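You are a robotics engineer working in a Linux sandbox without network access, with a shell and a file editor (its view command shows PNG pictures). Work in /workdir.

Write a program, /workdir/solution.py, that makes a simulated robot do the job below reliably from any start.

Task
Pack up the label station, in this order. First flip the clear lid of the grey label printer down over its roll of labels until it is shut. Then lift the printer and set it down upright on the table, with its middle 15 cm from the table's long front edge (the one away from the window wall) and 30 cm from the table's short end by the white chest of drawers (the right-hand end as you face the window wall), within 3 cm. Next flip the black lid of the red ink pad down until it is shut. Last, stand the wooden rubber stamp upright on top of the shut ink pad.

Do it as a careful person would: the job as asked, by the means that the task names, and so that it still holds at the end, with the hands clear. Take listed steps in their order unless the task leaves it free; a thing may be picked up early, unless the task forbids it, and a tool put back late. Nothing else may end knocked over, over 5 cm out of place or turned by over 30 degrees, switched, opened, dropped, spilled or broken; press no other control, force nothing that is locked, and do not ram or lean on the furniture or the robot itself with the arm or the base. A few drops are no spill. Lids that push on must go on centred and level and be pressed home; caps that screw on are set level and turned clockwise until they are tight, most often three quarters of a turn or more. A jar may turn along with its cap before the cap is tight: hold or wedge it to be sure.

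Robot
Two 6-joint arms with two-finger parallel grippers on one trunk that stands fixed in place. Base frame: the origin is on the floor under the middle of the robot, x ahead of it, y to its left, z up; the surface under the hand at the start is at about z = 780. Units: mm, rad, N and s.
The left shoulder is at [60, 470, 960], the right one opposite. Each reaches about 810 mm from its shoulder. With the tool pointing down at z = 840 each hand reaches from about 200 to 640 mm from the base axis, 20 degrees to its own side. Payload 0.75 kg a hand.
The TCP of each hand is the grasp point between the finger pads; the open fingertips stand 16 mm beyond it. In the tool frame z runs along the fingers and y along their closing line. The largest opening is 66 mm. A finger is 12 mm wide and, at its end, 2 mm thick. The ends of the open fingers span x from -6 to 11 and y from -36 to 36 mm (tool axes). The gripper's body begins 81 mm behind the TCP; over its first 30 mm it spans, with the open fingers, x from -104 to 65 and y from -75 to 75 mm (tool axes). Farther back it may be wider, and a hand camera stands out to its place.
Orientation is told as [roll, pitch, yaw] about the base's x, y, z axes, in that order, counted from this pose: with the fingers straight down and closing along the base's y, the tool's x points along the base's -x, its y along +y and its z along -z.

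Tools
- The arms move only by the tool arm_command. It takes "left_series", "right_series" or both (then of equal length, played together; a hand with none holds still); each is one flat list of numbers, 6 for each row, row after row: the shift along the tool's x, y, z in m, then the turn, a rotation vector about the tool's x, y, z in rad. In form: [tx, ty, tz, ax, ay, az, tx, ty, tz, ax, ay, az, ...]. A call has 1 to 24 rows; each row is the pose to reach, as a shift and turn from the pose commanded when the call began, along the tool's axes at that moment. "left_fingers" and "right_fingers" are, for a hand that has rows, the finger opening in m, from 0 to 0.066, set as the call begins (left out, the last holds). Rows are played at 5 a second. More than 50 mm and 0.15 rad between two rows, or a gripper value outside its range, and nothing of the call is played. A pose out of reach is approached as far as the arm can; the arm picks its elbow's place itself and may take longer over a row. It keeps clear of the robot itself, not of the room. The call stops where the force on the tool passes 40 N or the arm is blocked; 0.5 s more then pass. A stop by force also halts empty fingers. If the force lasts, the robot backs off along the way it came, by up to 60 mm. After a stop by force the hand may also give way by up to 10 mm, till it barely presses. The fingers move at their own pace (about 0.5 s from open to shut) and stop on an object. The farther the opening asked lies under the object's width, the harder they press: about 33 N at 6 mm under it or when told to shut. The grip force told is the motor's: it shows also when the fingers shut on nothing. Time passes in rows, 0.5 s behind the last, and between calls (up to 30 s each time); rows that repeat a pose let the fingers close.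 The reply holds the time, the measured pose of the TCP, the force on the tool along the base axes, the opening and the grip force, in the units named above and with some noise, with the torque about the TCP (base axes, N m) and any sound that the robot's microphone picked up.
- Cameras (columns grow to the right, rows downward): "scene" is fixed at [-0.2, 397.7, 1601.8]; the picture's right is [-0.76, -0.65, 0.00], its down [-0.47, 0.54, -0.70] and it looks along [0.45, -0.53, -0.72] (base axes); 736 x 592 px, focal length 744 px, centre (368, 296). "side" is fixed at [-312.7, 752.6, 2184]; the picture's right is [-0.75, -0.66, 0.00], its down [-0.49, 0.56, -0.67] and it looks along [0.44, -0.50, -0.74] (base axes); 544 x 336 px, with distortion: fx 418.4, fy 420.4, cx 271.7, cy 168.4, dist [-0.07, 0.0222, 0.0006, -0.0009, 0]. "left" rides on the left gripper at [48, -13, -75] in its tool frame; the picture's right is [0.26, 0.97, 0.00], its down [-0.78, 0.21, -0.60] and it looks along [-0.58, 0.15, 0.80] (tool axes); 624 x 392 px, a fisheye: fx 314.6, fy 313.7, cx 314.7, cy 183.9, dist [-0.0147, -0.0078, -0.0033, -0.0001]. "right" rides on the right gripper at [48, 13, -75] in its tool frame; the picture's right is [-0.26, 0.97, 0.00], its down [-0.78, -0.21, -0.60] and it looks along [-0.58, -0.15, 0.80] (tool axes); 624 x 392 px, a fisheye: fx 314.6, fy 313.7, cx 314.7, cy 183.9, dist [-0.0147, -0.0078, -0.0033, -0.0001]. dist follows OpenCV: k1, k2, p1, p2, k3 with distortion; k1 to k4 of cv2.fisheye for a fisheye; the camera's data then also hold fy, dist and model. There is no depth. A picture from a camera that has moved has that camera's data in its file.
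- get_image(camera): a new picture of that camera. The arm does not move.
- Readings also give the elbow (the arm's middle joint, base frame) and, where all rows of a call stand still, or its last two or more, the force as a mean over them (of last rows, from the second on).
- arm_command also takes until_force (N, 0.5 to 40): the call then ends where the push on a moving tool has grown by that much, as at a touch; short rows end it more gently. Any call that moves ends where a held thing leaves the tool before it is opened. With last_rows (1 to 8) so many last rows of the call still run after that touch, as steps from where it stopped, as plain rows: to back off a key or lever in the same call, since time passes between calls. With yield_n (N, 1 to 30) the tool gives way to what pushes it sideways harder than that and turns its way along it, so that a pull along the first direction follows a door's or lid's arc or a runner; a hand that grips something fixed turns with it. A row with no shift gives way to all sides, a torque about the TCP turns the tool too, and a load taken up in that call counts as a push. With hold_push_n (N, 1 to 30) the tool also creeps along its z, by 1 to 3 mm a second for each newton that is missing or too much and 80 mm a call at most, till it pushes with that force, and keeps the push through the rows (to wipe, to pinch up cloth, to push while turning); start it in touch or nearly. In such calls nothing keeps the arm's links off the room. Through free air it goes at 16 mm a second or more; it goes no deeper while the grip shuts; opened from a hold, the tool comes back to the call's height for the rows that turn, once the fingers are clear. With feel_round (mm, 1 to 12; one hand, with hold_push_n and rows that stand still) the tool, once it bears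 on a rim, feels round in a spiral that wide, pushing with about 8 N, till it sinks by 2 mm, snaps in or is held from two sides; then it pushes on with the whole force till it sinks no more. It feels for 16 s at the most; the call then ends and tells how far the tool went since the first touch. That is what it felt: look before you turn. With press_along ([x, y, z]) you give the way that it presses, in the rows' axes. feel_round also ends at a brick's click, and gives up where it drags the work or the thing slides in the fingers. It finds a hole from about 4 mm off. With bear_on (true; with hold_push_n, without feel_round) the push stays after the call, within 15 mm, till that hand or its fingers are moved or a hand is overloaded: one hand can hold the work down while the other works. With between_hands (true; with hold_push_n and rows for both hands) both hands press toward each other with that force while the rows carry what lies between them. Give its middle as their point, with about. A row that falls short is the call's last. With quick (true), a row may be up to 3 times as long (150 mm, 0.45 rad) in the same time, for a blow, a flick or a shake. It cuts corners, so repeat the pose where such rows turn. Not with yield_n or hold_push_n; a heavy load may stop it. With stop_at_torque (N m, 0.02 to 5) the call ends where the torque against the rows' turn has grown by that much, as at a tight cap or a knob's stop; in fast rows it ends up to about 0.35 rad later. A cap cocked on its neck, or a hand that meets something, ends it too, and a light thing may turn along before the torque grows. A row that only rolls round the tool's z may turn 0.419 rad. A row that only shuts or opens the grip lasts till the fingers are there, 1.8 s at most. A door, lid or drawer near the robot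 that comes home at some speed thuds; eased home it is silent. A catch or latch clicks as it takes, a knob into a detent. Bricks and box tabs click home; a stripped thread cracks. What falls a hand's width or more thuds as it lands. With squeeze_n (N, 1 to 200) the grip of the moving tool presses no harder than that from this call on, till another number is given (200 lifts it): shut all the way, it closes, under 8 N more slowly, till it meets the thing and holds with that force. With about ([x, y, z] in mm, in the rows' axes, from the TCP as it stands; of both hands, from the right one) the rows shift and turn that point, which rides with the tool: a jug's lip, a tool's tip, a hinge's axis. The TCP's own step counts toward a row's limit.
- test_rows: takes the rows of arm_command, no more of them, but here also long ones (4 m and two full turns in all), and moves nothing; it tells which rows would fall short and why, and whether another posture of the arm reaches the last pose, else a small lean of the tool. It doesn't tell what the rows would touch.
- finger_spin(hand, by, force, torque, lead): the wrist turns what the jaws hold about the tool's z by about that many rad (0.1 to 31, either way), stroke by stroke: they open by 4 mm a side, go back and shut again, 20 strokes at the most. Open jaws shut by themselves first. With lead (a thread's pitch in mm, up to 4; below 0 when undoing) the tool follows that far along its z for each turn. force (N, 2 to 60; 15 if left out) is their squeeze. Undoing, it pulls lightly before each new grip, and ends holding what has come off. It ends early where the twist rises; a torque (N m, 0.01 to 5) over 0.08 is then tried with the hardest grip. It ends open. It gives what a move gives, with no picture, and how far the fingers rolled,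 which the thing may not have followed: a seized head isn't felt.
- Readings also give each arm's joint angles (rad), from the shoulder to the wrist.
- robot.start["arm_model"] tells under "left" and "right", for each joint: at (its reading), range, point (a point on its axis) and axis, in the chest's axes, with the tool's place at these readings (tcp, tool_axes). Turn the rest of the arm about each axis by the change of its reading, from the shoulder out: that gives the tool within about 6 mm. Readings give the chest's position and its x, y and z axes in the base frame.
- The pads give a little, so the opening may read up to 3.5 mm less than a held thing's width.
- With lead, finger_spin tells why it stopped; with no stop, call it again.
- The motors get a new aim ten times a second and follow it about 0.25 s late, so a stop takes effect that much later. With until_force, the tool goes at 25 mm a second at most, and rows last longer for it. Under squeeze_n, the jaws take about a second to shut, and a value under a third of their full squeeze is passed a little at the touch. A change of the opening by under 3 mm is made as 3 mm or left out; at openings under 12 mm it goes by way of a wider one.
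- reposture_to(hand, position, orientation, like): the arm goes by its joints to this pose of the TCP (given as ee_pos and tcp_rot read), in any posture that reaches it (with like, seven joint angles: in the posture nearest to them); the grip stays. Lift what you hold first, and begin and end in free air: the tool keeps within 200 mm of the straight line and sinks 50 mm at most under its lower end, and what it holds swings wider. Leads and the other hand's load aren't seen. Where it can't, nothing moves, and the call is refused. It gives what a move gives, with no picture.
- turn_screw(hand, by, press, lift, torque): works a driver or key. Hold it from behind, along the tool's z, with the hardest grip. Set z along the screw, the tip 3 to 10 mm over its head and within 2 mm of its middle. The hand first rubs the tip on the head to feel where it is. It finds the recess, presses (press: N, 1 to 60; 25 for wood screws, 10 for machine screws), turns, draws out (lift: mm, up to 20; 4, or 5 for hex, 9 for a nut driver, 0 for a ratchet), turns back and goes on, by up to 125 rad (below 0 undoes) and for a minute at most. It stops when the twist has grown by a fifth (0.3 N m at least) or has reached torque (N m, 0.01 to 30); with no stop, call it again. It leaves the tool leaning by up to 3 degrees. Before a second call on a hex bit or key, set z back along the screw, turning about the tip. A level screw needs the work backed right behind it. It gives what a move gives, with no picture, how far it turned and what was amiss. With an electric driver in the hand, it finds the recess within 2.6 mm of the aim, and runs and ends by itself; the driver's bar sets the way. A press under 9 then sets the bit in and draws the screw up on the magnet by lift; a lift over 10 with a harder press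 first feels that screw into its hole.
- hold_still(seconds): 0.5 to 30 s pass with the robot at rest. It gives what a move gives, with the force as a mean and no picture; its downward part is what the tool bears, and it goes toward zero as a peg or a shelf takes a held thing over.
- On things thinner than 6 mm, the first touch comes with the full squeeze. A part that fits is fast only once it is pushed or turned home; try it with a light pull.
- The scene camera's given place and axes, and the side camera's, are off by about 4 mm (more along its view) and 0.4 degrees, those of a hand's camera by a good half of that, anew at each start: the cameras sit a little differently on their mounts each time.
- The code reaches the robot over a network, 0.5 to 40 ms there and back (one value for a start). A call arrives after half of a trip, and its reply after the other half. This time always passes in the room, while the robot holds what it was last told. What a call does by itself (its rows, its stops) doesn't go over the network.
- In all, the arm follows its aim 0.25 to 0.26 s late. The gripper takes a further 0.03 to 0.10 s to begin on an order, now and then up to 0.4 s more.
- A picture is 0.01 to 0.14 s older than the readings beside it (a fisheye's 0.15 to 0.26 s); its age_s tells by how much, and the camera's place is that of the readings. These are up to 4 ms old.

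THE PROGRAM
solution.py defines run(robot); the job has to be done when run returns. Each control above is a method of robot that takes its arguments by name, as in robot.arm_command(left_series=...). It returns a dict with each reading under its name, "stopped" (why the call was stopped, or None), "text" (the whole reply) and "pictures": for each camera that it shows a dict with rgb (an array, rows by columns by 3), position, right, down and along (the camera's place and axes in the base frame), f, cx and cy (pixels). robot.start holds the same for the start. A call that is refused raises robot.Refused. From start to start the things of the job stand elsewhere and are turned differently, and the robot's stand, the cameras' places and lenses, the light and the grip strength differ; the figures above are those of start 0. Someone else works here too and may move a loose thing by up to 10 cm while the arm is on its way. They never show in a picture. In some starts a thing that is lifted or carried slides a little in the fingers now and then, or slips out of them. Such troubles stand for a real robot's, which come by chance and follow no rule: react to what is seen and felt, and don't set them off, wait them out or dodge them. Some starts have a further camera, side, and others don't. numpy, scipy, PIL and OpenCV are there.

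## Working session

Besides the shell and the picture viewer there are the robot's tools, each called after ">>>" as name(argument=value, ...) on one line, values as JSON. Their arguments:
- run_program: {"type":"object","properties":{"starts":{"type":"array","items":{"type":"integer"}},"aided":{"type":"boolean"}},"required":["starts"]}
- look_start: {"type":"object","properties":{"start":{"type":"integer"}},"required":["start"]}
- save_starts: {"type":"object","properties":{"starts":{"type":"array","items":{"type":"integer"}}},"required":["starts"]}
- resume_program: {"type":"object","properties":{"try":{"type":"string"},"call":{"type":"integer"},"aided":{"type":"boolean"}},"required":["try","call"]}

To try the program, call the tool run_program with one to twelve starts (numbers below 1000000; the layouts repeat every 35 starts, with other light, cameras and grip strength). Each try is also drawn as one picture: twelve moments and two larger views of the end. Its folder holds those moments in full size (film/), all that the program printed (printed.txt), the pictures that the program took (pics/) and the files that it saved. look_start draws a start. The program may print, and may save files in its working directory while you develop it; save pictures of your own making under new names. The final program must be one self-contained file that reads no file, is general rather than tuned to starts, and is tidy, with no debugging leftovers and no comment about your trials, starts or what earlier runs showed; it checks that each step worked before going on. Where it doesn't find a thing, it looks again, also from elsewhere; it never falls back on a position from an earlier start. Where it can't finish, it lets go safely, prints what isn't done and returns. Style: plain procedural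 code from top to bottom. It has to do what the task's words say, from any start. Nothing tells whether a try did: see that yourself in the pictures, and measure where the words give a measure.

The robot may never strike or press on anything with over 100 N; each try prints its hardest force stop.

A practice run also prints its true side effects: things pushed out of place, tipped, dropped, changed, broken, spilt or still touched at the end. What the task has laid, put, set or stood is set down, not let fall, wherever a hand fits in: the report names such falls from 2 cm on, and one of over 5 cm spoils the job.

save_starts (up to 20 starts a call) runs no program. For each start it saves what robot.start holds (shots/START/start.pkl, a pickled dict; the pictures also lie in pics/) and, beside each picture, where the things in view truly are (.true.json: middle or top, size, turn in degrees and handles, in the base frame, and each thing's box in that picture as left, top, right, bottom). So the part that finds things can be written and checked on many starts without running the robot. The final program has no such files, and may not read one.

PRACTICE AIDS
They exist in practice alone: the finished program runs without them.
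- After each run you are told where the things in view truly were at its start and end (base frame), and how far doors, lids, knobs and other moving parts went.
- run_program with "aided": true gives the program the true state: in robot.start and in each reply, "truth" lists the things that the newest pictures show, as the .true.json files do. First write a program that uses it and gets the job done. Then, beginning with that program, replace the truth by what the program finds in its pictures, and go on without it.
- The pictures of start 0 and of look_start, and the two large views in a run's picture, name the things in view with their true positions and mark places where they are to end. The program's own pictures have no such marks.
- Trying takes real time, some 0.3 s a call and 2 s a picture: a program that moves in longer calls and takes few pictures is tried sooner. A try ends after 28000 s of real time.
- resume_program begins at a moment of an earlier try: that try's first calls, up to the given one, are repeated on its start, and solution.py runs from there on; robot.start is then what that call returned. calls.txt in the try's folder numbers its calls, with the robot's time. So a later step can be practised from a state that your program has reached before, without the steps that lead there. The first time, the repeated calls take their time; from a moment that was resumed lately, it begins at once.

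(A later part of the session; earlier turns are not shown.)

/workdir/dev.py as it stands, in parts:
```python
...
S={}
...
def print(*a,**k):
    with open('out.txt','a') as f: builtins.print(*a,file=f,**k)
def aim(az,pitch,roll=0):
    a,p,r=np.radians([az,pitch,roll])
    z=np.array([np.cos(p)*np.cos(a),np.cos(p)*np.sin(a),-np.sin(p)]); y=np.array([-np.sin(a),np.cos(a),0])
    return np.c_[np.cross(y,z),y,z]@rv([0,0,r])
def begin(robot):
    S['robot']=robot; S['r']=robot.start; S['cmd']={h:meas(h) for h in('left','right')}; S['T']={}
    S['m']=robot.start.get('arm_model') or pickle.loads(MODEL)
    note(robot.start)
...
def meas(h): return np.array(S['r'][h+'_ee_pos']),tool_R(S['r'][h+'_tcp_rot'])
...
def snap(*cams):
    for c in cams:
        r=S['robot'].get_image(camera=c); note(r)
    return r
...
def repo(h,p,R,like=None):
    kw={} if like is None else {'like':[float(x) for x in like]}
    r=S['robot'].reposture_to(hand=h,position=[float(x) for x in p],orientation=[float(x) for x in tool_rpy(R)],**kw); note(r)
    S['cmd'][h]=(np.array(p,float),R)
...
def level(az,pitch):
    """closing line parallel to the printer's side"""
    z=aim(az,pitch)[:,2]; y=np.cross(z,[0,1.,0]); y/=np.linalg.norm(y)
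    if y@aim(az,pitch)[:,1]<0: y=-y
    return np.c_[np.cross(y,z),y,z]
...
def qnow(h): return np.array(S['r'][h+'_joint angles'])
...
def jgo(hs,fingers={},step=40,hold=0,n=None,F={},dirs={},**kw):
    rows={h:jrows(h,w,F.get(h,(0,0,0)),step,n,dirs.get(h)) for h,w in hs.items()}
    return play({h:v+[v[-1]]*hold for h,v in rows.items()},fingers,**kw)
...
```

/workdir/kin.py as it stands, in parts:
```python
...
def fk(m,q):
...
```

```bash
cd /workdir && ls && cat kin.py && cat dev.py && cat mk.sh
```

```text
an.py
crop.py
dev.py
e1.py
e2.py
e3.py
e4.py
e5.py
e6.py
e7.py
kin.py
mk.sh
mont.py
pics
pm.py
runs
shots
solution.py
start0
tab.py
v
import numpy as np
from scipy.spatial.transform import Rotation as Rot
R0=np.diag([-1.,1,-1])
J6=[0,1,3,4,5,6]
def rv(v): return Rot.from_rotvec(v).as_matrix()
def tool_R(rpy): return Rot.from_euler('xyz',rpy).as_matrix()@R0
def tool_rpy(R): return Rot.from_matrix(R@R0).as_euler('xyz')
def fk(m,q):
    R=np.eye(3); t=np.array([0,0,960.]); P=[];A=[]
    for i in J6:
        a=np.array(m['axis'][i]); a=a/np.linalg.norm(a); p=np.array(m['point'][i])
        P.append(R@p+t); A.append(R@a)
        Ri=rv(a*(q[i]-m['at'][i]))
        t=t+R@(p-Ri@p); R=R@Ri
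    tcp=R@np.array(m['tcp'])+t; Rt=R@np.array(m['tool_axes']).T
    P=np.array(P);A=np.array(A)
    J=np.vstack([np.cross(A,tcp-P).T/1000,A.T])
    return tcp,Rt,J,P
def ik(m,p,R,q0,it=200):
    q=np.array(q0,float); lo,hi=np.array(m['range']).T
    for k in range(it):
        c,Rc,J,_=fk(m,q)
        e=np.r_[(p-c)/1000,Rot.from_matrix(R@Rc.T).as_rotvec()*0.3]
        if np.abs(e).max()<1e-5: break
        J=J.copy(); J[3:]*=0.3
        d=np.linalg.solve(J.T@J+1e-5*np.eye(6),J.T@e)
        d*=min(1,0.2/np.abs(d).max())
        q[J6]+=d; q=np.clip(q,lo,hi)
    return q,np.linalg.norm(e)*1000
import pickle, cv2
np.set_printoptions(precision=2,suppress=True,linewidth=160)
S={}
import builtins
def print(*a,**k):
    with open('out.txt','a') as f: builtins.print(*a,file=f,**k)
def aim(az,pitch,roll=0):
    a,p,r=np.radians([az,pitch,roll])
    z=np.array([np.cos(p)*np.cos(a),np.cos(p)*np.sin(a),-np.sin(p)]); y=np.array([-np.sin(a),np.cos(a),0])
    return np.c_[np.cross(y,z),y,z]@rv([0,0,r])
def begin(robot):
    S['robot']=robot; S['r']=robot.start; S['cmd']={h:meas(h) for h in('left','right')}; S['T']={}
    S['m']=robot.start.get('arm_model') or pickle.loads(MODEL)
    note(robot.start)
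def note(r):
    if 'time' in r: S['r']=r
    for t in r.get('truth',{}).get('things',[]) if isinstance(r.get('truth'),dict) else r.get('truth',[]): S['T'][t['name']]=t
def meas(h): return np.array(S['r'][h+'_ee_pos']),tool_R(S['r'][h+'_tcp_rot'])
def path(a,wps,step=40,turn=0.13):
    out=[]
    for b in wps:
        w=Rot.from_matrix(b[1]@a[1].T).as_rotvec()
        n=max(1,int(np.ceil(max(np.linalg.norm(b[0]-a[0])/step,np.linalg.norm(w)/turn))))
        out+=[(a[0]+(b[0]-a[0])*k/n,rv(w*k/n)@a[1]) for k in range(1,n+1)]
        a=b
    return out
def play(rows,fingers={},**kw):
    n=max(len(v) for v in rows.values())
    rows={h:v+[v[-1]]*(n-len(v)) for h,v in rows.items()}
    for i in range(0,n,24):
        a=dict(kw)
        for h,v in rows.items():
            p,R=S['cmd'][h]
            a[h+'_series']=[float(x) for q,Q in v[i:i+24] for x in np.r_[R.T@(q-p)/1000,Rot.from_matrix(R.T@Q).as_rotvec()]]
            if h in fingers: a[h+'_fingers']=fingers[h]/1000
        r=S['robot'].arm_command(**a); note(r)
        extra=[l for l in r['text'].split('\n') if not l.startswith(('left_','right_','time','chest','left joints','right joints','truth','stops so far'))]
        if extra: print('  >>',[l[:260] for l in extra])
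        for h,v in rows.items():
            if r['stopped']:
                c=meas(h)
                if 'measured one' in r['text']: S['cmd'][h]=c
                else:
                    line=[S['cmd'][h]]+v[i:i+24]
                    fine=path(line[0],line[1:],0.3)
                    S['cmd'][h]=min(fine,key=lambda x:np.linalg.norm(x[0]-c[0]))
            else: S['cmd'][h]=v[i:i+24][-1]
        if r['stopped']: return r['stopped']
def go(h,wps,fingers=None,step=40,hold=0,**kw):
    rows=path(S['cmd'][h],[(np.array(p,float),R) for p,R in wps],step)
    return play({h:rows+[rows[-1]]*hold},{} if fingers is None else {h:fingers},**kw)
def go2(wl,wr,fingers={},step=40,hold=0,**kw):
    rows={h:path(S['cmd'][h],[(np.array(p,float),R) for p,R in w],step) for h,w in(('left',wl),('right',wr))}
    rows={h:v+[v[-1]]*hold for h,v in rows.items()}
    return play(rows,fingers,**kw)
def tip(p,R): return np.array(p,float)-16*R[:,2],R
def show(h,tag=''):
    r=S['r']; p,R=meas(h); c=S['cmd'][h]
    q=np.array(r[h+'_joint angles']); F=r.get(h+'_mean force',r[h+'_ft_force'])
    print(tag,h,'t',r['time'],'tip',p+16*R[:,2],'err',p-c[0],np.degrees(Rot.from_matrix(R@c[1].T).as_rotvec()),'F',np.array(F),'w',r[h+'_grip_width'])
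def jshow(h):
    r=S['r']; c=S['cmd'][h]; q=np.array(r[h+'_joint angles']); F=r.get(h+'_mean force',r[h+'_ft_force'])
    qc,e=ik(S['m'][h],c[0],c[1],q); t=fk(S['m'][h],q)[2].T@np.r_[F,r[h+'_wrist_torque']]
    print('    J',h,'q',q[J6],'dq',1000*(q-qc)[J6],'tau',t,'ikerr %.1f'%e)
def snap(*cams):
    for c in cams:
        r=S['robot'].get_image(camera=c); note(r)
    return r
def tr(*names):
    for n in names:
        t=S['T'].get(n,{}); print('   truth',n,{k:t[k] for k in('centre','yaw','tilt','now','foot_top_z') if k in t})
LOG=[]
def repo(h,p,R,like=None):
    kw={} if like is None else {'like':[float(x) for x in like]}
    r=S['robot'].reposture_to(hand=h,position=[float(x) for x in p],orientation=[float(x) for x in tool_rpy(R)],**kw); note(r)
    S['cmd'][h]=(np.array(p,float),R)
def log(h,tag):
    r=S['r']; LOG.append(dict(h=h,tag=tag,cmd=S['cmd'][h],q=np.array(r[h+'_joint angles']),F=np.array(r.get(h+'_mean force',r[h+'_ft_force'])),T=np.array(r[h+'_wrist_torque']),m=meas(h),t=r['time']))
def dump(): pickle.dump((LOG,S['m']),open('log.pkl','wb'))

def level(az,pitch):
    """closing line parallel to the printer's side"""
    z=aim(az,pitch)[:,2]; y=np.cross(z,[0,1.,0]); y/=np.linalg.norm(y)
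    if y@aim(az,pitch)[:,1]<0: y=-y
    return np.c_[np.cross(y,z),y,z]
def both(tag=''):
    for h in('left','right'):
        r=S['r']; p,R=meas(h); c=S['cmd'][h]; q=np.array(r[h+'_joint angles']); F=r.get(h+'_mean force',r[h+'_ft_force'])
        qc,e=ik(S['m'][h],c[0],c[1],q); P=fk(S['m'][h],q)[3]
        f=lambda v,w=4,p=0:' '.join('%*.*f'%(w,p,x) for x in v)
        print('%-6s'%tag,h[0],'tip',f(p+16*R[:,2]),'| F',f(F,3),'| dq',f(1000*(q-qc)[J6],3),'| d %.0f pitch %.0f'%(np.linalg.norm(P[4]-P[1]),np.degrees(np.arcsin(-R[2,2]))))

KJ=np.array([150,300,260,75,80,60.])
def bias(h,q,F,s):
    """how far the joints rest from their command: load, sag and friction"""
    p,R,J,P=fk(S['m'][h],q); t=p+16*R[:,2]
    Jt=np.cross(J[3:].T,t-P)/1000
    r=np.linalg.norm((P[4]+100*R[:,2]-P[0])[:2])
    b=Jt@F/KJ
    b[1]+=0.048e-3*r; b[2]+=0.0065
    db=np.array([0.002,0.0135+0.000012*r,0.008,0.002,0.003,0.003])
    return b-db*s
def qnow(h): return np.array(S['r'][h+'_joint angles'])
def jrows(h,wps,F=(0,0,0),step=40,n=None,dirs=None):
    """rows for tip waypoints; F may be a function of the share done"""
    st=S.setdefault('J',{}).setdefault(h,dict(q=qnow(h),s=np.zeros(6),F=np.zeros(3),trim=np.zeros(6)))
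    m=S['m'][h]; p,R=fk(m,st['q'])[:2]
    ps=path((p,R),[tip(*w) for w in wps],step)
    if n: ps=ps+[ps[-1]]*(n-len(ps))
    rows=[]; F0=st['F']; F=np.array(F,float)
    for k,(p,R) in enumerate(ps):
        q,e=ik(m,p,R,st['q'])
        if e>1: print('ik short',h,e)
        st['s']=np.clip(st['s']+(q-st['q'])[J6]/0.002,-1,1); st['q']=q
        if dirs:
            for j,v in dirs.items(): st['s'][j]=v
        st['F']=F0+(F-F0)*(k+1)/len(ps)
        qc=q.copy(); qc[J6]-=bias(h,q,st['F'],0.9*st['s'])+st['trim']
        rows.append(fk(m,qc)[:2])
    return path(S['cmd'][h],rows,48,0.145)
def jgo(hs,fingers={},step=40,hold=0,n=None,F={},dirs={},**kw):
    rows={h:jrows(h,w,F.get(h,(0,0,0)),step,n,dirs.get(h)) for h,w in hs.items()}
    return play({h:v+[v[-1]]*hold for h,v in rows.items()},fingers,**kw)
def jerr(tag=''):
    both(tag)
    print('        qerr',*['%s %s'%(h[0],(1000*(qnow(h)-S['J'][h]['q'])[J6]).round().astype(int)) for h in('left','right')])
def tp():
    snap('scene'); t=S['T']['label printer']; print('        printer',t['centre'],t['yaw'],t['tilt'],t['foot_top_z'])
#!/bin/bash
python3 - "$@" <<'P'
import pickle,sys
m=pickle.load(open('/workdir/shots/0/start.pkl','rb'))['arm_model']
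s=open('/workdir/kin.py').read()+'\nMODEL=%r\n'%pickle.dumps(m)+open('/workdir/dev.py').read()
for f in sys.argv[1:]: s+='\n'+open(f).read()
open('/workdir/solution.py','w').write(s)
P
```

```bash
cd /workdir && cat e1.py && cat e5.py && cat tab.py && cat mont.py crop.py pm.py
```

```text
def run(robot):
    begin(robot); print(type(robot.start['truth']))
    pv=np.array(S['T']['printer lid']['pivot'])
    go('left',[([330,330,1060],aim(-30,90))],fingers=0)
    R=aim(68,42)
    go('right',[tip(pv+[60,-130,170],R),tip(pv+[90,-100,80],R),tip(pv+[90,-35,75],R)],fingers=0,hold=2); show('right'); jshow('right')
    snap('scene'); tr('printer lid')
    for a in (100,85,70,55,40,25,10):
        t=np.radians(a); u=np.array([-np.cos(t),0,np.sin(t)]); n=np.array([np.sin(t),0,np.cos(t)])
        go('right',[tip(pv+u*88+n*40+[0,-35,0],R)],step=12,hold=2); show('right',a)
        snap('scene'); tr('printer lid')
    go('right',[tip(pv+[-90,-15,60],aim(50,55))],step=12,hold=2)
    go('right',[tip(pv+[-90,-15,20],aim(50,55))],step=4,until_force=10); show('right')
    snap('scene'); tr('printer lid','printer lid latch')
    for k in range(3):
        p,R=S['cmd']['right']; go('right',[(p+[0,0,-4],R)],hold=2); show('right'); jshow('right'); snap('scene'); tr('printer lid','printer lid latch')
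    go('right',[tip(pv+[-90,-100,120],aim(50,55))]); snap('scene'); tr('printer lid','label printer')
def run(robot):
    begin(robot); snap('scene')
    repo('left',[330,200,1040],aim(-50,70)); repo('right',[400,-350,1000],aim(60,60))
    for name,RL,RR,wl,wr,z0 in [('flat',level(-85,14),aim(90,14),0,60,830),('outer',aim(-90,25,90),aim(90,25,-90),0,0,822),('pad',aim(-90,25,90),aim(90,25,-90),66,66,828)]:
        print('==',name)
        c=np.array(S['T']['label printer']['centre'])+[14,0,0]; c[2]=z0
        ol=RL[:,1]*np.sign(RL[2,1])*wl/2 if name=='pad' else 0; orr=RR[:,1]*np.sign(RR[2,1])*wr/2 if name=='pad' else 0
        jgo({'left':[(c+ol+[0,100,130],RL),(c+ol+[0,80,0],RL)],'right':[(c+orr+[0,-100,130],RR),(c+orr+[0,-80,0],RR)]},fingers={'left':wl,'right':wr},hold=3)
        def at(z,N,W,out=0,**k):
            jgo({'left':[(c+ol+[0,66+out,z],RL)],'right':[(c+orr+[0,-63-out,z],RR)]},F={'left':(0,N,-W),'right':(0,-N,-W)},step=3,hold=2,n=6,**k)
        at(0,0,0); at(0,5,0,dirs={'left':{1:-1,2:1}}); at(0,20,0,dirs={'left':{1:-1,2:1}}); both('hold')
        at(12,20,5); both('lift'); tp(); at(-2,20,0); at(0,0,0,12); tp()
        jgo({'left':[(c+ol+[0,100,130],RL)],'right':[(c+orr+[0,-100,130],RR)]})
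import json,pickle,glob,sys,os
import numpy as np
for s in sorted(int(os.path.basename(d)) for d in glob.glob('shots/*')):
    st=pickle.load(open(f'shots/{s}/start.pkl','rb'))
    T={}
    for f in glob.glob(f'shots/{s}/pics/*.true.json'):
        for t in json.load(open(f))['things']:
            T.setdefault(t['name'],t)
    g=lambda n,k: T[n].get(k) if n in T else None
    tb=T['sorting table']
    print(s,'cams',list(st['pictures']),'table',tb['top'],tb['size'],tb['yaw'],'scene',st['pictures']['scene']['position'],st['pictures']['scene']['f'])
    print('   pr',g('label printer','centre'),g('label printer','size'),g('label printer','yaw'),'lid',g('printer lid','now'),'| pad',g('ink pad','centre'),g('ink pad','size'),g('ink pad','yaw'),g('ink pad lid','now'),'| st',g('rubber stamp','centre'),g('rubber stamp','size'),g('rubber stamp','yaw'),g('rubber stamp','tilt'))
    print('   ',[ (n,t['centre']) for n,t in T.items() if not any(k in n for k in ['print','ink','stamp','table','roll'])], st['left_ee_pos'],st['right_ee_pos'])
import pickle,sys
import numpy as np, cv2
def mont(ims,cols,scale=1.0,labels=None):
    h=max(i.shape[0] for i in ims); w=max(i.shape[1] for i in ims)
    rows=(len(ims)+cols-1)//cols
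    M=np.zeros((rows*h,cols*w,3),np.uint8)
    for k,i in enumerate(ims):
        r,c=divmod(k,cols)
        i=i.copy()
        if labels: cv2.putText(i,str(labels[k]),(5,22),0,0.7,(255,255,0),2)
        M[r*h:r*h+i.shape[0],c*w:c*w+i.shape[1]]=i
    if scale!=1: M=cv2.resize(M,None,fx=scale,fy=scale,interpolation=cv2.INTER_AREA)
    return M
def save(n,M): cv2.imwrite(n,M[...,::-1])
if __name__=='__main__':
    cam=sys.argv[1]; ss=[int(a) for a in sys.argv[3:]]
    ims=[pickle.load(open(f'shots/{s}/start.pkl','rb'))['pictures'][cam]['rgb'] for s in ss]
    save(sys.argv[2],mont(ims,3,1.0,ss))
import pickle,json,sys
import numpy as np, cv2
from mont import *
name=sys.argv[1].split(','); out=sys.argv[2]
ims=[];L=[]
for s in sys.argv[3:]:
    im=pickle.load(open(f'shots/{s}/start.pkl','rb'))['pictures']['scene']['rgb']
    T={t['name']:t for t in json.load(open(f'shots/{s}/pics/000_scene.true.json'))['things']}
    b=np.array([T[n]['box'] for n in name if n in T]); 
    c=np.array([b[:,0].min()+b[:,2].max(),b[:,1].min()+b[:,3].max()])/2; r=max(b[:,2].max()-b[:,0].min(),b[:,3].max()-b[:,1].min())/2+8
    k=300/r
    A=np.array([[k,0,300-k*c[0]],[0,k,300-k*c[1]]])
    w=cv2.warpAffine(im,A,(600,600),flags=cv2.INTER_CUBIC)
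    w=(255*(w/255.)**0.7).astype(np.uint8)
    ims.append(w);L.append(s)
save(out,mont(ims,3,1,L))
import sys,glob,cv2,numpy as np
from mont import *
# pm.py run pattern out cols scale [x0 y0 x1 y1] [idx]
d=glob.glob(f'runs/{int(sys.argv[1]):03d}_*')[0]
fs=sorted(glob.glob(f'{d}/{sys.argv[2]}'))
cols=int(sys.argv[3]); sc=float(sys.argv[4])
box=[int(a) for a in sys.argv[5].split(',')] if len(sys.argv)>5 and sys.argv[5]!='-' else None
if len(sys.argv)>6: fs=[fs[int(i)] for i in sys.argv[6].split(',')]
ims=[cv2.imread(f)[...,::-1] for f in fs]
if box: ims=[i[box[1]:box[3],box[0]:box[2]] for i in ims]
ims=[cv2.resize((255*(i/255.)**0.75).astype(np.uint8),None,fx=sc,fy=sc,interpolation=cv2.INTER_AREA if sc<1 else cv2.INTER_CUBIC) for i in ims]
save('v/a.png',mont(ims,cols,1,[f.split('/')[-1][:-4] for f in fs]))
```

View /workdir/start0/pics/000_scene.png

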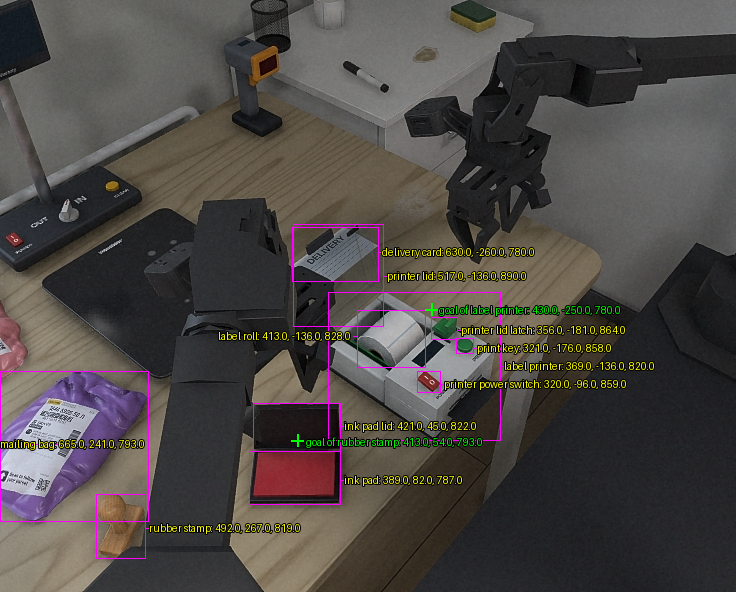

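```bash
cd /workdir && ls runs && python3 -c "
import json
for t in json.load(open('shots/0/pics/000_scene.true.json'))['things']: print(t)
" && python3 crop.py 'label printer,printer lid' v/a.png 0 1 2 3 4 5
```

```text
003_start0
004_start23
005_start23
006_start23
007_start23
008_start23
009_start23
010_start23
011_start23
012_start23
013_start23
014_start23
{'name': 'printer lid', 'centre': [517.0, -136.0, 890.0], 'handles': [[540.0, -136.0, 946.0]], 'moves': 'turns', 'axis': [0.0, 1.0, 0.0], 'pivot': [479.0, -136.0, 843.0], 'now': 105.0, 'shut_open': [0.0, 105.0], 'box': [293, 224, 383, 326]}
{'name': 'label printer', 'centre': [369.0, -136.0, 820.0], 'size': [130.0, 218.0, 79.0], 'yaw': -90.0, 'tilt': 0, 'foot_top_z': [780.0, 859.0], 'box': [328, 292, 500, 440]}
{'name': 'sorting table', 'top': [706.0, 258.0, 780.0], 'size': [1585.0, 832.0], 'yaw': -90.0}
{'name': 'ink pad lid', 'centre': [421.0, 45.0, 822.0], 'handles': [[423.0, 43.0, 863.0]], 'moves': 'turns', 'axis': [0.76, 0.65, 0.0], 'pivot': [413.0, 54.0, 788.0], 'now': 100.3, 'shut_open': [0.0, 178.0], 'box': [253, 403, 340, 451]}
{'name': 'rubber stamp', 'centre': [492.0, 267.0, 819.0], 'size': [62.0, 32.0, 78.0], 'yaw': 118.0, 'tilt': 0, 'foot_top_z': [780.0, 858.0], 'handles': [[492.0, 267.0, 841.0]], 'box': [96, 494, 145, 558]}
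{'name': 'ink pad', 'centre': [389.0, 82.0, 787.0], 'size': [110.0, 71.0, 13.0], 'yaw': -139.0, 'tilt': 0, 'foot_top_z': [780.0, 793.0], 'box': [249, 451, 340, 504]}
{'name': 'print key', 'centre': [321.0, -176.0, 858.0], 'moves': 'slides', 'axis': [0.0, 0.0, -1.0], 'now': -0.0, 'shut_open': [0.0, 3.0], 'box': [456, 338, 473, 353]}
{'name': 'printer lid latch', 'centre': [356.0, -181.0, 864.0], 'handles': [[349.0, -181.0, 875.0]], 'moves': 'slides', 'axis': [-1.0, 0.0, 0.0], 'now': -0.0, 'shut_open': [0.0, 6.0], 'box': [431, 317, 457, 339]}
{'name': 'printer power switch', 'centre': [320.0, -96.0, 859.0], 'moves': 'turns', 'axis': [0.0, 1.0, 0.0], 'pivot': [321.0, -96.0, 857.0], 'now': -12.0, 'shut_open': [-12.0, 12.0], 'box': [417, 371, 440, 392]}
{'name': 'label roll', 'centre': [413.0, -136.0, 828.0], 'size': [72.0, 72.0, 64.0], 'yaw': 0.0, 'tilt': 90, 'foot_top_z': [786.0, 869.0], 'box': [357, 310, 425, 367]}
{'name': 'parcel scale tare button', 'centre': [655.0, -101.0, 809.0], 'handles': [[655.0, -101.0, 811.0]], 'moves': 'slides', 'axis': [0.0, 0.0, -1.0], 'now': -0.0, 'shut_open': [0.0, 2.0]}
{'name': 'delivery card', 'centre': [630.0, -260.0, 780.0], 'size': [127.0, 76.0, 0.0], 'yaw': -90.0, 'tilt': 0, 'foot_top_z': [780.0, 780.0], 'box': [292, 227, 378, 281]}
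{'name': 'mailing bag', 'centre': [665.0, 241.0, 793.0], 'size': [154.0, 216.0, 26.0], 'yaw': -164.0, 'tilt': 0, 'foot_top_z': [780.0, 806.0], 'box': [0, 371, 148, 521]}
```

View /workdir/v/a.png

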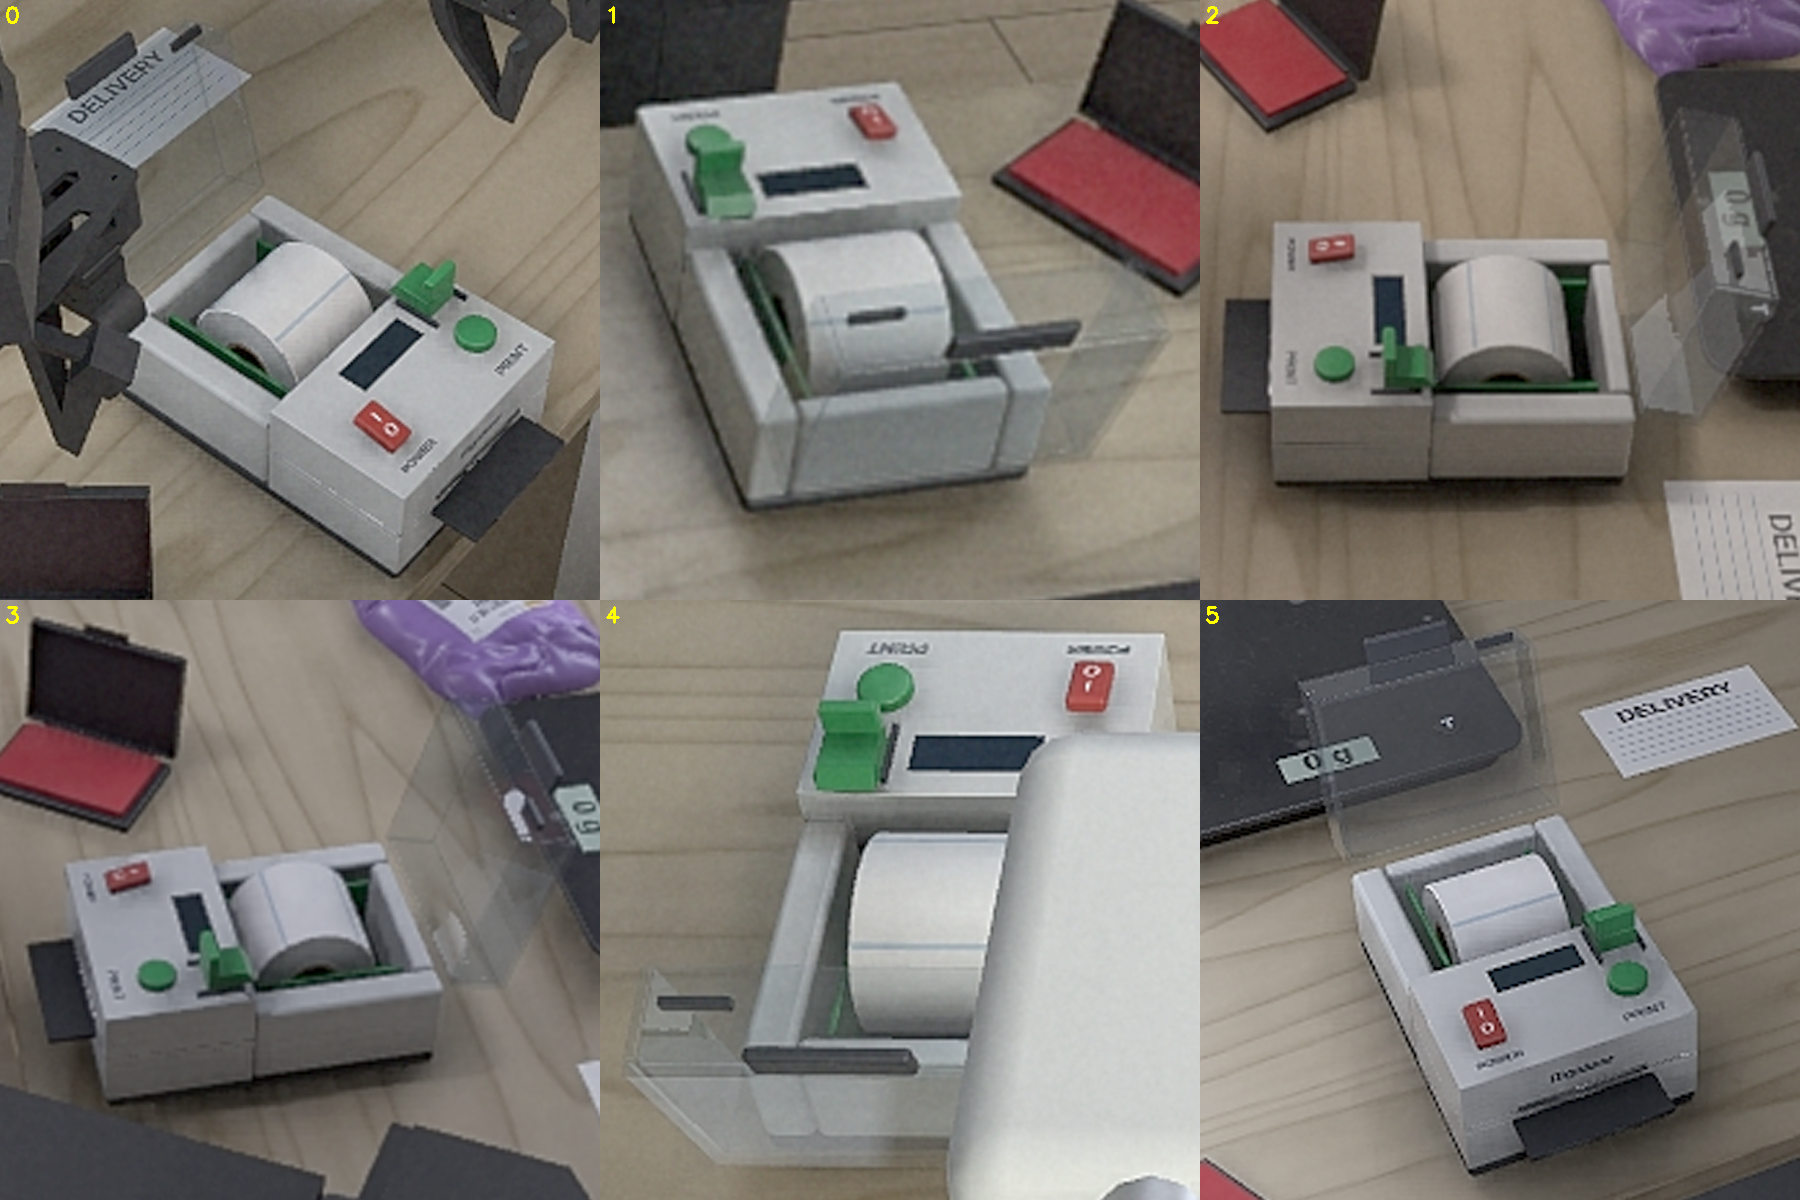

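```bash
cd /workdir && cat >> dev.py <<'E'

SIG=np.array([0.3,4,2,0.15,0.2,0.15])
def fest(h):
    """force on the fingertips from the joints' torques, trusting the joints with little friction"""
    r=S['r']; p,R,J,P=fk(S['m'][h],qnow(h)); F=r.get(h+'_mean force',r[h+'_ft_force'])
    tau=J.T@np.r_[F,r[h+'_wrist_torque']]
    Jt=np.cross(J[3:].T,p+16*R[:,2]-P)/1000
    return np.linalg.lstsq(Jt/SIG[:,None],tau/SIG,rcond=None)[0],tau
def b2(tag=''):
    f=lambda v,w=4,p=0:' '.join('%*.*f'%(w,p,x) for x in v)
    o='%-6s'%tag
    for h in('left','right'):
        r=S['r']; p,R=meas(h); F=r.get(h+'_mean force',r[h+'_ft_force'])
        o+=' %s tip %s |F| %2.0f est %s ;'%(h[0].upper(),f(p+16*R[:,2]),np.linalg.norm(F),f(fest(h)[0],5,1))
    snap('scene'); t=S['T']['label printer']
    print(o,'P',f(t['centre'][:2]),'yaw',t['yaw'],'tilt',t['tilt'],'z',t['foot_top_z'][0])
E
cat > e8.py <<'E'
def run(robot):
    begin(robot); snap('scene')
    repo('left',[330,200,1040],aim(-50,70)); repo('right',[400,-350,1000],aim(60,60))
    for name,RL,RR,wl,wr,z0 in [('flat',level(-85,16),aim(90,16),0,60,818),('mid',level(-85,35),aim(90,35),0,60,818)]:
        print('==',name)
        c=np.array(S['T']['label printer']['centre'])+[14,0,0]; c[2]=z0
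        jgo({'left':[(c+[0,100,130],RL),(c+[0,80,0],RL)],'right':[(c+[0,-100,130],RR),(c+[0,-80,0],RR)]},fingers={'left':wl,'right':wr},hold=3); b2('free')
        up={'left':{1:-1,2:1},'right':{1:-1}}
        def at(z,N,W,out=0,**k):
            jgo({'left':[(c+[0,66+out,z],RL)],'right':[(c+[0,-63-out,z],RR)]},F={'left':(0,N,-W),'right':(0,-N,-W)},step=3,hold=2,n=5,**k)
        at(0,0,0); at(0,5,0,dirs=up); b2('5'); at(0,20,0,dirs=up); b2('hold')
        for W in (2,4,6,8,10,12,14):
            at(0,20,W,dirs=up); b2(W)
            if S['T']['label printer']['foot_top_z'][0]>790: break
        at(-2,20,0); b2('down'); at(0,0,0,12); b2('off')
        jgo({'left':[(c+[0,100,130],RL)],'right':[(c+[0,-100,130],RR)]})
E
./mk.sh e8.py
```

```text
(no output)
```

>>> resume_program(try="004_start23", call=28, aided=true)

```text
start 23: the program ran to its end; ended at 83 s after 55 calls; force stops 1, the hardest at 40 N; side effects: none; picture: runs/015_start23/film.png
truly, at the start (base frame, mm): printer lid middle [580.0, -172.0, 890.0], turned to 105.0 degrees (shut 0.0, open 105.0); label printer middle [432.0, -172.0, 820.0], turned -90.0 degrees; sorting table top [706.0, 208.0, 780.0], turned -90.0 degrees; ink pad lid middle [485.0, 78.0, 822.0], turned to 100.3 degrees (shut 0.0, open 178.0); rubber stamp middle [460.0, 239.0, 819.0], turned 94.0 degrees; ink pad middle [440.0, 59.0, 787.0], turned -67.0 degrees; print key middle [384.0, -212.0, 858.0], slid to -0.0 (shut 0.0, open 3.0); printer lid latch middle [419.0, -217.0, 864.0], slid to -0.0 (shut 0.0, open 6.0); printer power switch middle [383.0, -132.0, 859.0], turned to -12.0 degrees (shut -12.0, open 12.0); label roll middle [476.0, -172.0, 828.0], turned 0.0 degrees; parcel scale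 tare button middle [655.0, -151.0, 809.0], slid to -0.0 (shut 0.0, open 2.0); delivery card middle [630.0, -310.0, 780.0], turned -90.0 degrees; mailing bag middle [665.0, 191.0, 793.0], turned -164.0 degrees
truly, at the end (base frame, mm): printer lid middle [489.0, -172.0, 868.0], turned to 0.2 degrees (shut 0.0, open 105.0); label printer middle [434.0, -170.0, 820.0], turned -91.0 degrees; sorting table top [706.0, 208.0, 780.0], turned -90.0 degrees; ink pad lid middle [490.0, 62.0, 822.0], turned to 100.7 degrees (shut 0.0, open 178.0); rubber stamp middle [460.0, 239.0, 819.0], turned 94.0 degrees; ink pad middle [446.0, 43.0, 787.0], turned -66.0 degrees; printer lid latch middle [420.0, -215.0, 864.0], slid to -0.0 (shut 0.0, open 6.0); printer power switch middle [386.0, -129.0, 859.0], turned to -12.0 degrees (shut -12.0, open 12.0); print key middle [385.0, -209.0, 858.0], slid to -0.0 (shut 0.0, open 3.0); label roll middle [479.0, -172.0, 828.0], turned -1.0 degrees; delivery card middle [630.0, -310.0, 780.0], turned -90.0 degrees; parcel scale tare button middle [655.0, -151.0, 809.0], slid to -0.0 (shut 0.0, open 2.0); parcel scale middle [770.0, -70.0, 794.0], turned -90.0 degrees; mailing bag middle [665.0, 191.0, 793.0], turned -164.0 degrees
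truly, parts that move: printer lid turns from 0 (shut) to 105 (open) degrees: 105 at the start, -0 to 105 on the way, 0.2 at the end; ink pad lid turns from 0 (shut) to 178 (open) degrees: 100.3 at the start, 100.3 to 100.7 on the way, 100.7 at the end; print key slides from 0 (shut) to 3 (open) mm: -0 at the start, -0 to -0 on the way, -0 at the end; printer lid latch slides from 0 (shut) to 6 (open) mm: -0 at the start, -0 to -0 on the way, -0 at the end; printer power switch turns from -12 (shut) to 12 (open) degrees: -12 at the start, -12 to -12 on the way, -12 at the end; parcel scale tare button slides from 0 (shut) to 2 (open) mm: -0 at the start, -0 to -0 on the way, -0 at the end
```

```bash
cd /workdir && cat > o.sh <<'E'
#!/bin/bash
d=$(ls -d runs/* | tail -1); [ -n "$1" ] && d=$(ls -d runs/$(printf %03d $1)_*)
echo $d; grep -v "ik short" $d/out.txt | cut -c1-${2:-220}
E
chmod +x o.sh; ./o.sh
```

```text
runs/015_start23
== flat
free   L tip  448  -94  831 |F| 23 est -10.2  11.3   6.3 ; R tip  447 -252  817 |F| 14 est -11.3  -1.4   7.7 ; P  432 -172 yaw -90.0 tilt 0 z 780.0
5      L tip  452 -105  831 |F| 11 est   7.4   2.6  -1.8 ; R tip  447 -235  817 |F| 10 est   1.7  -5.6  -8.0 ; P  432 -172 yaw -90.0 tilt 0 z 780.0
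hold   L tip  452 -105  831 |F| 22 est   1.7  23.6   0.6 ; R tip  447 -235  818 |F| 23 est  -3.2 -21.6  -8.3 ; P  432 -172 yaw -90.0 tilt 0 z 780.0
2      L tip  452 -105  831 |F| 26 est  -1.1  24.0  -1.0 ; R tip  446 -234  817 |F| 25 est  -0.2 -22.6 -10.4 ; P  432 -172 yaw -91.0 tilt 0 z 780.0
4      L tip  452 -105  832 |F| 30 est  -2.7  27.2  -1.4 ; R tip  446 -234  818 |F| 26 est   2.2 -22.6 -11.7 ; P  432 -172 yaw -91.0 tilt 0 z 780.0
6      L tip  452 -105  834 |F| 26 est   1.6  23.9  -3.9 ; R tip  446 -235  818 |F| 27 est  -0.5 -23.6 -14.6 ; P  432 -173 yaw -91.0 tilt 1 z 780.0
8      L tip  452 -106  835 |F| 28 est  -1.1  26.1  -4.6 ; R tip  446 -235  819 |F| 28 est  -2.0 -23.6 -15.2 ; P  432 -173 yaw -91.0 tilt 1 z 781.0
10     L tip  452 -106  837 |F| 29 est  -1.6  27.5  -6.0 ; R tip  446 -235  821 |F| 28 est  -2.0 -24.3 -15.3 ; P  432 -173 yaw -91.0 tilt 1 z 783.0
12     L tip  453 -106  838 |F| 32 est  -3.0  28.9  -6.8 ; R tip  447 -235  822 |F| 29 est   0.0 -24.2 -18.3 ; P  432 -173 yaw -91.0 tilt 1 z 784.0
14     L tip  454 -107  841 |F| 24 est   5.4  21.8  -9.6 ; R tip  448 -235  823 |F| 30 est   1.5 -24.6 -18.5 ; P  434 -173 yaw -91.0 tilt 2 z 785.0
  >> ['stopped in row 3 (left hand): the force on the tool passed its limit at 40 N (the readings are from after the stop); the commanded pose is now the measured one']
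down   L tip  455 -105  836 |F|  5 est   3.1  -2.6  -2.8 ; R tip  447 -235  822 |F|  3 est   1.2   0.1  -1.8 ; P  432 -173 yaw -90.0 tilt 0 z 780.0
off    L tip  448  -98  836 |F| 26 est  15.9 -16.4 -12.8 ; R tip  450 -247  826 |F| 18 est  12.4   1.3 -12.2 ; P  431 -173 yaw -90.0 tilt 0 z 780.0
== mid
free   L tip  447  -96  843 |F| 22 est -14.4  16.4   5.9 ; R tip  450 -254  826 |F|  9 est  -7.3  -2.3   5.1 ; P  431 -173 yaw -90.0 tilt 0 z 780.0
5      L tip  451 -107  844 |F|  8 est   0.9   7.9  -2.9 ; R tip  452 -238  827 |F| 12 est  -1.4  -9.7  -6.4 ; P  432 -174 yaw -91.0 tilt 0 z 780.0
hold   L tip  451 -108  844 |F| 21 est   4.0  18.9  -6.4 ; R tip  451 -238  827 |F| 26 est  -1.4 -24.4 -10.9 ; P  432 -174 yaw -91.0 tilt 0 z 780.0
2      L tip  450 -108  845 |F| 28 est  -2.5  27.1  -3.2 ; R tip  451 -238  827 |F| 27 est  -0.1 -25.5 -10.4 ; P  432 -174 yaw -91.0 tilt 0 z 780.0
4      L tip  451 -108  845 |F| 23 est   1.1  22.9  -5.8 ; R tip  451 -238  828 |F| 28 est  -3.0 -25.4 -11.1 ; P  432 -174 yaw -91.0 tilt 0 z 780.0
6      L tip  451 -108  846 |F| 32 est  -4.7  29.2  -6.1 ; R tip  452 -238  830 |F| 28 est   0.2 -26.2 -12.5 ; P  432 -174 yaw -91.0 tilt 1 z 780.0
8      L tip  452 -109  848 |F| 31 est  -4.3  28.2  -8.4 ; R tip  453 -239  831 |F| 30 est   1.3 -27.7 -11.0 ; P  432 -175 yaw -91.0 tilt 2 z 780.0
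10     L tip  453 -109  849 |F| 26 est   0.5  26.1  -8.3 ; R tip  454 -239  832 |F| 31 est  -0.8 -28.5 -12.3 ; P  432 -175 yaw -91.0 tilt 3 z 780.0
12     L tip  454 -109  851 |F| 28 est  -1.0  26.9  -9.4 ; R tip  455 -239  834 |F| 30 est  -0.1 -27.4 -14.0 ; P  433 -174 yaw -91.0 tilt 3 z 780.0
14     L tip  457 -110  856 |F| 23 est   5.0  21.5  -9.6 ; R tip  456 -239  835 |F| 31 est   0.4 -28.6 -14.2 ; P  434 -174 yaw -91.0 tilt 6 z 779.0
down   L tip  461 -105  847 |F| 28 est   2.7  25.6   7.7 ; R tip  456 -235  836 |F| 29 est -10.3 -25.2  11.8 ; P  434 -171 yaw -92.0 tilt 1 z 780.0
off    L tip  448  -99  836 |F| 27 est  17.2 -19.3 -11.2 ; R tip  450 -247  830 |F| 12 est  10.3   2.0  -4.0 ; P  434 -170 yaw -91.0 tilt 0 z 780.0
```

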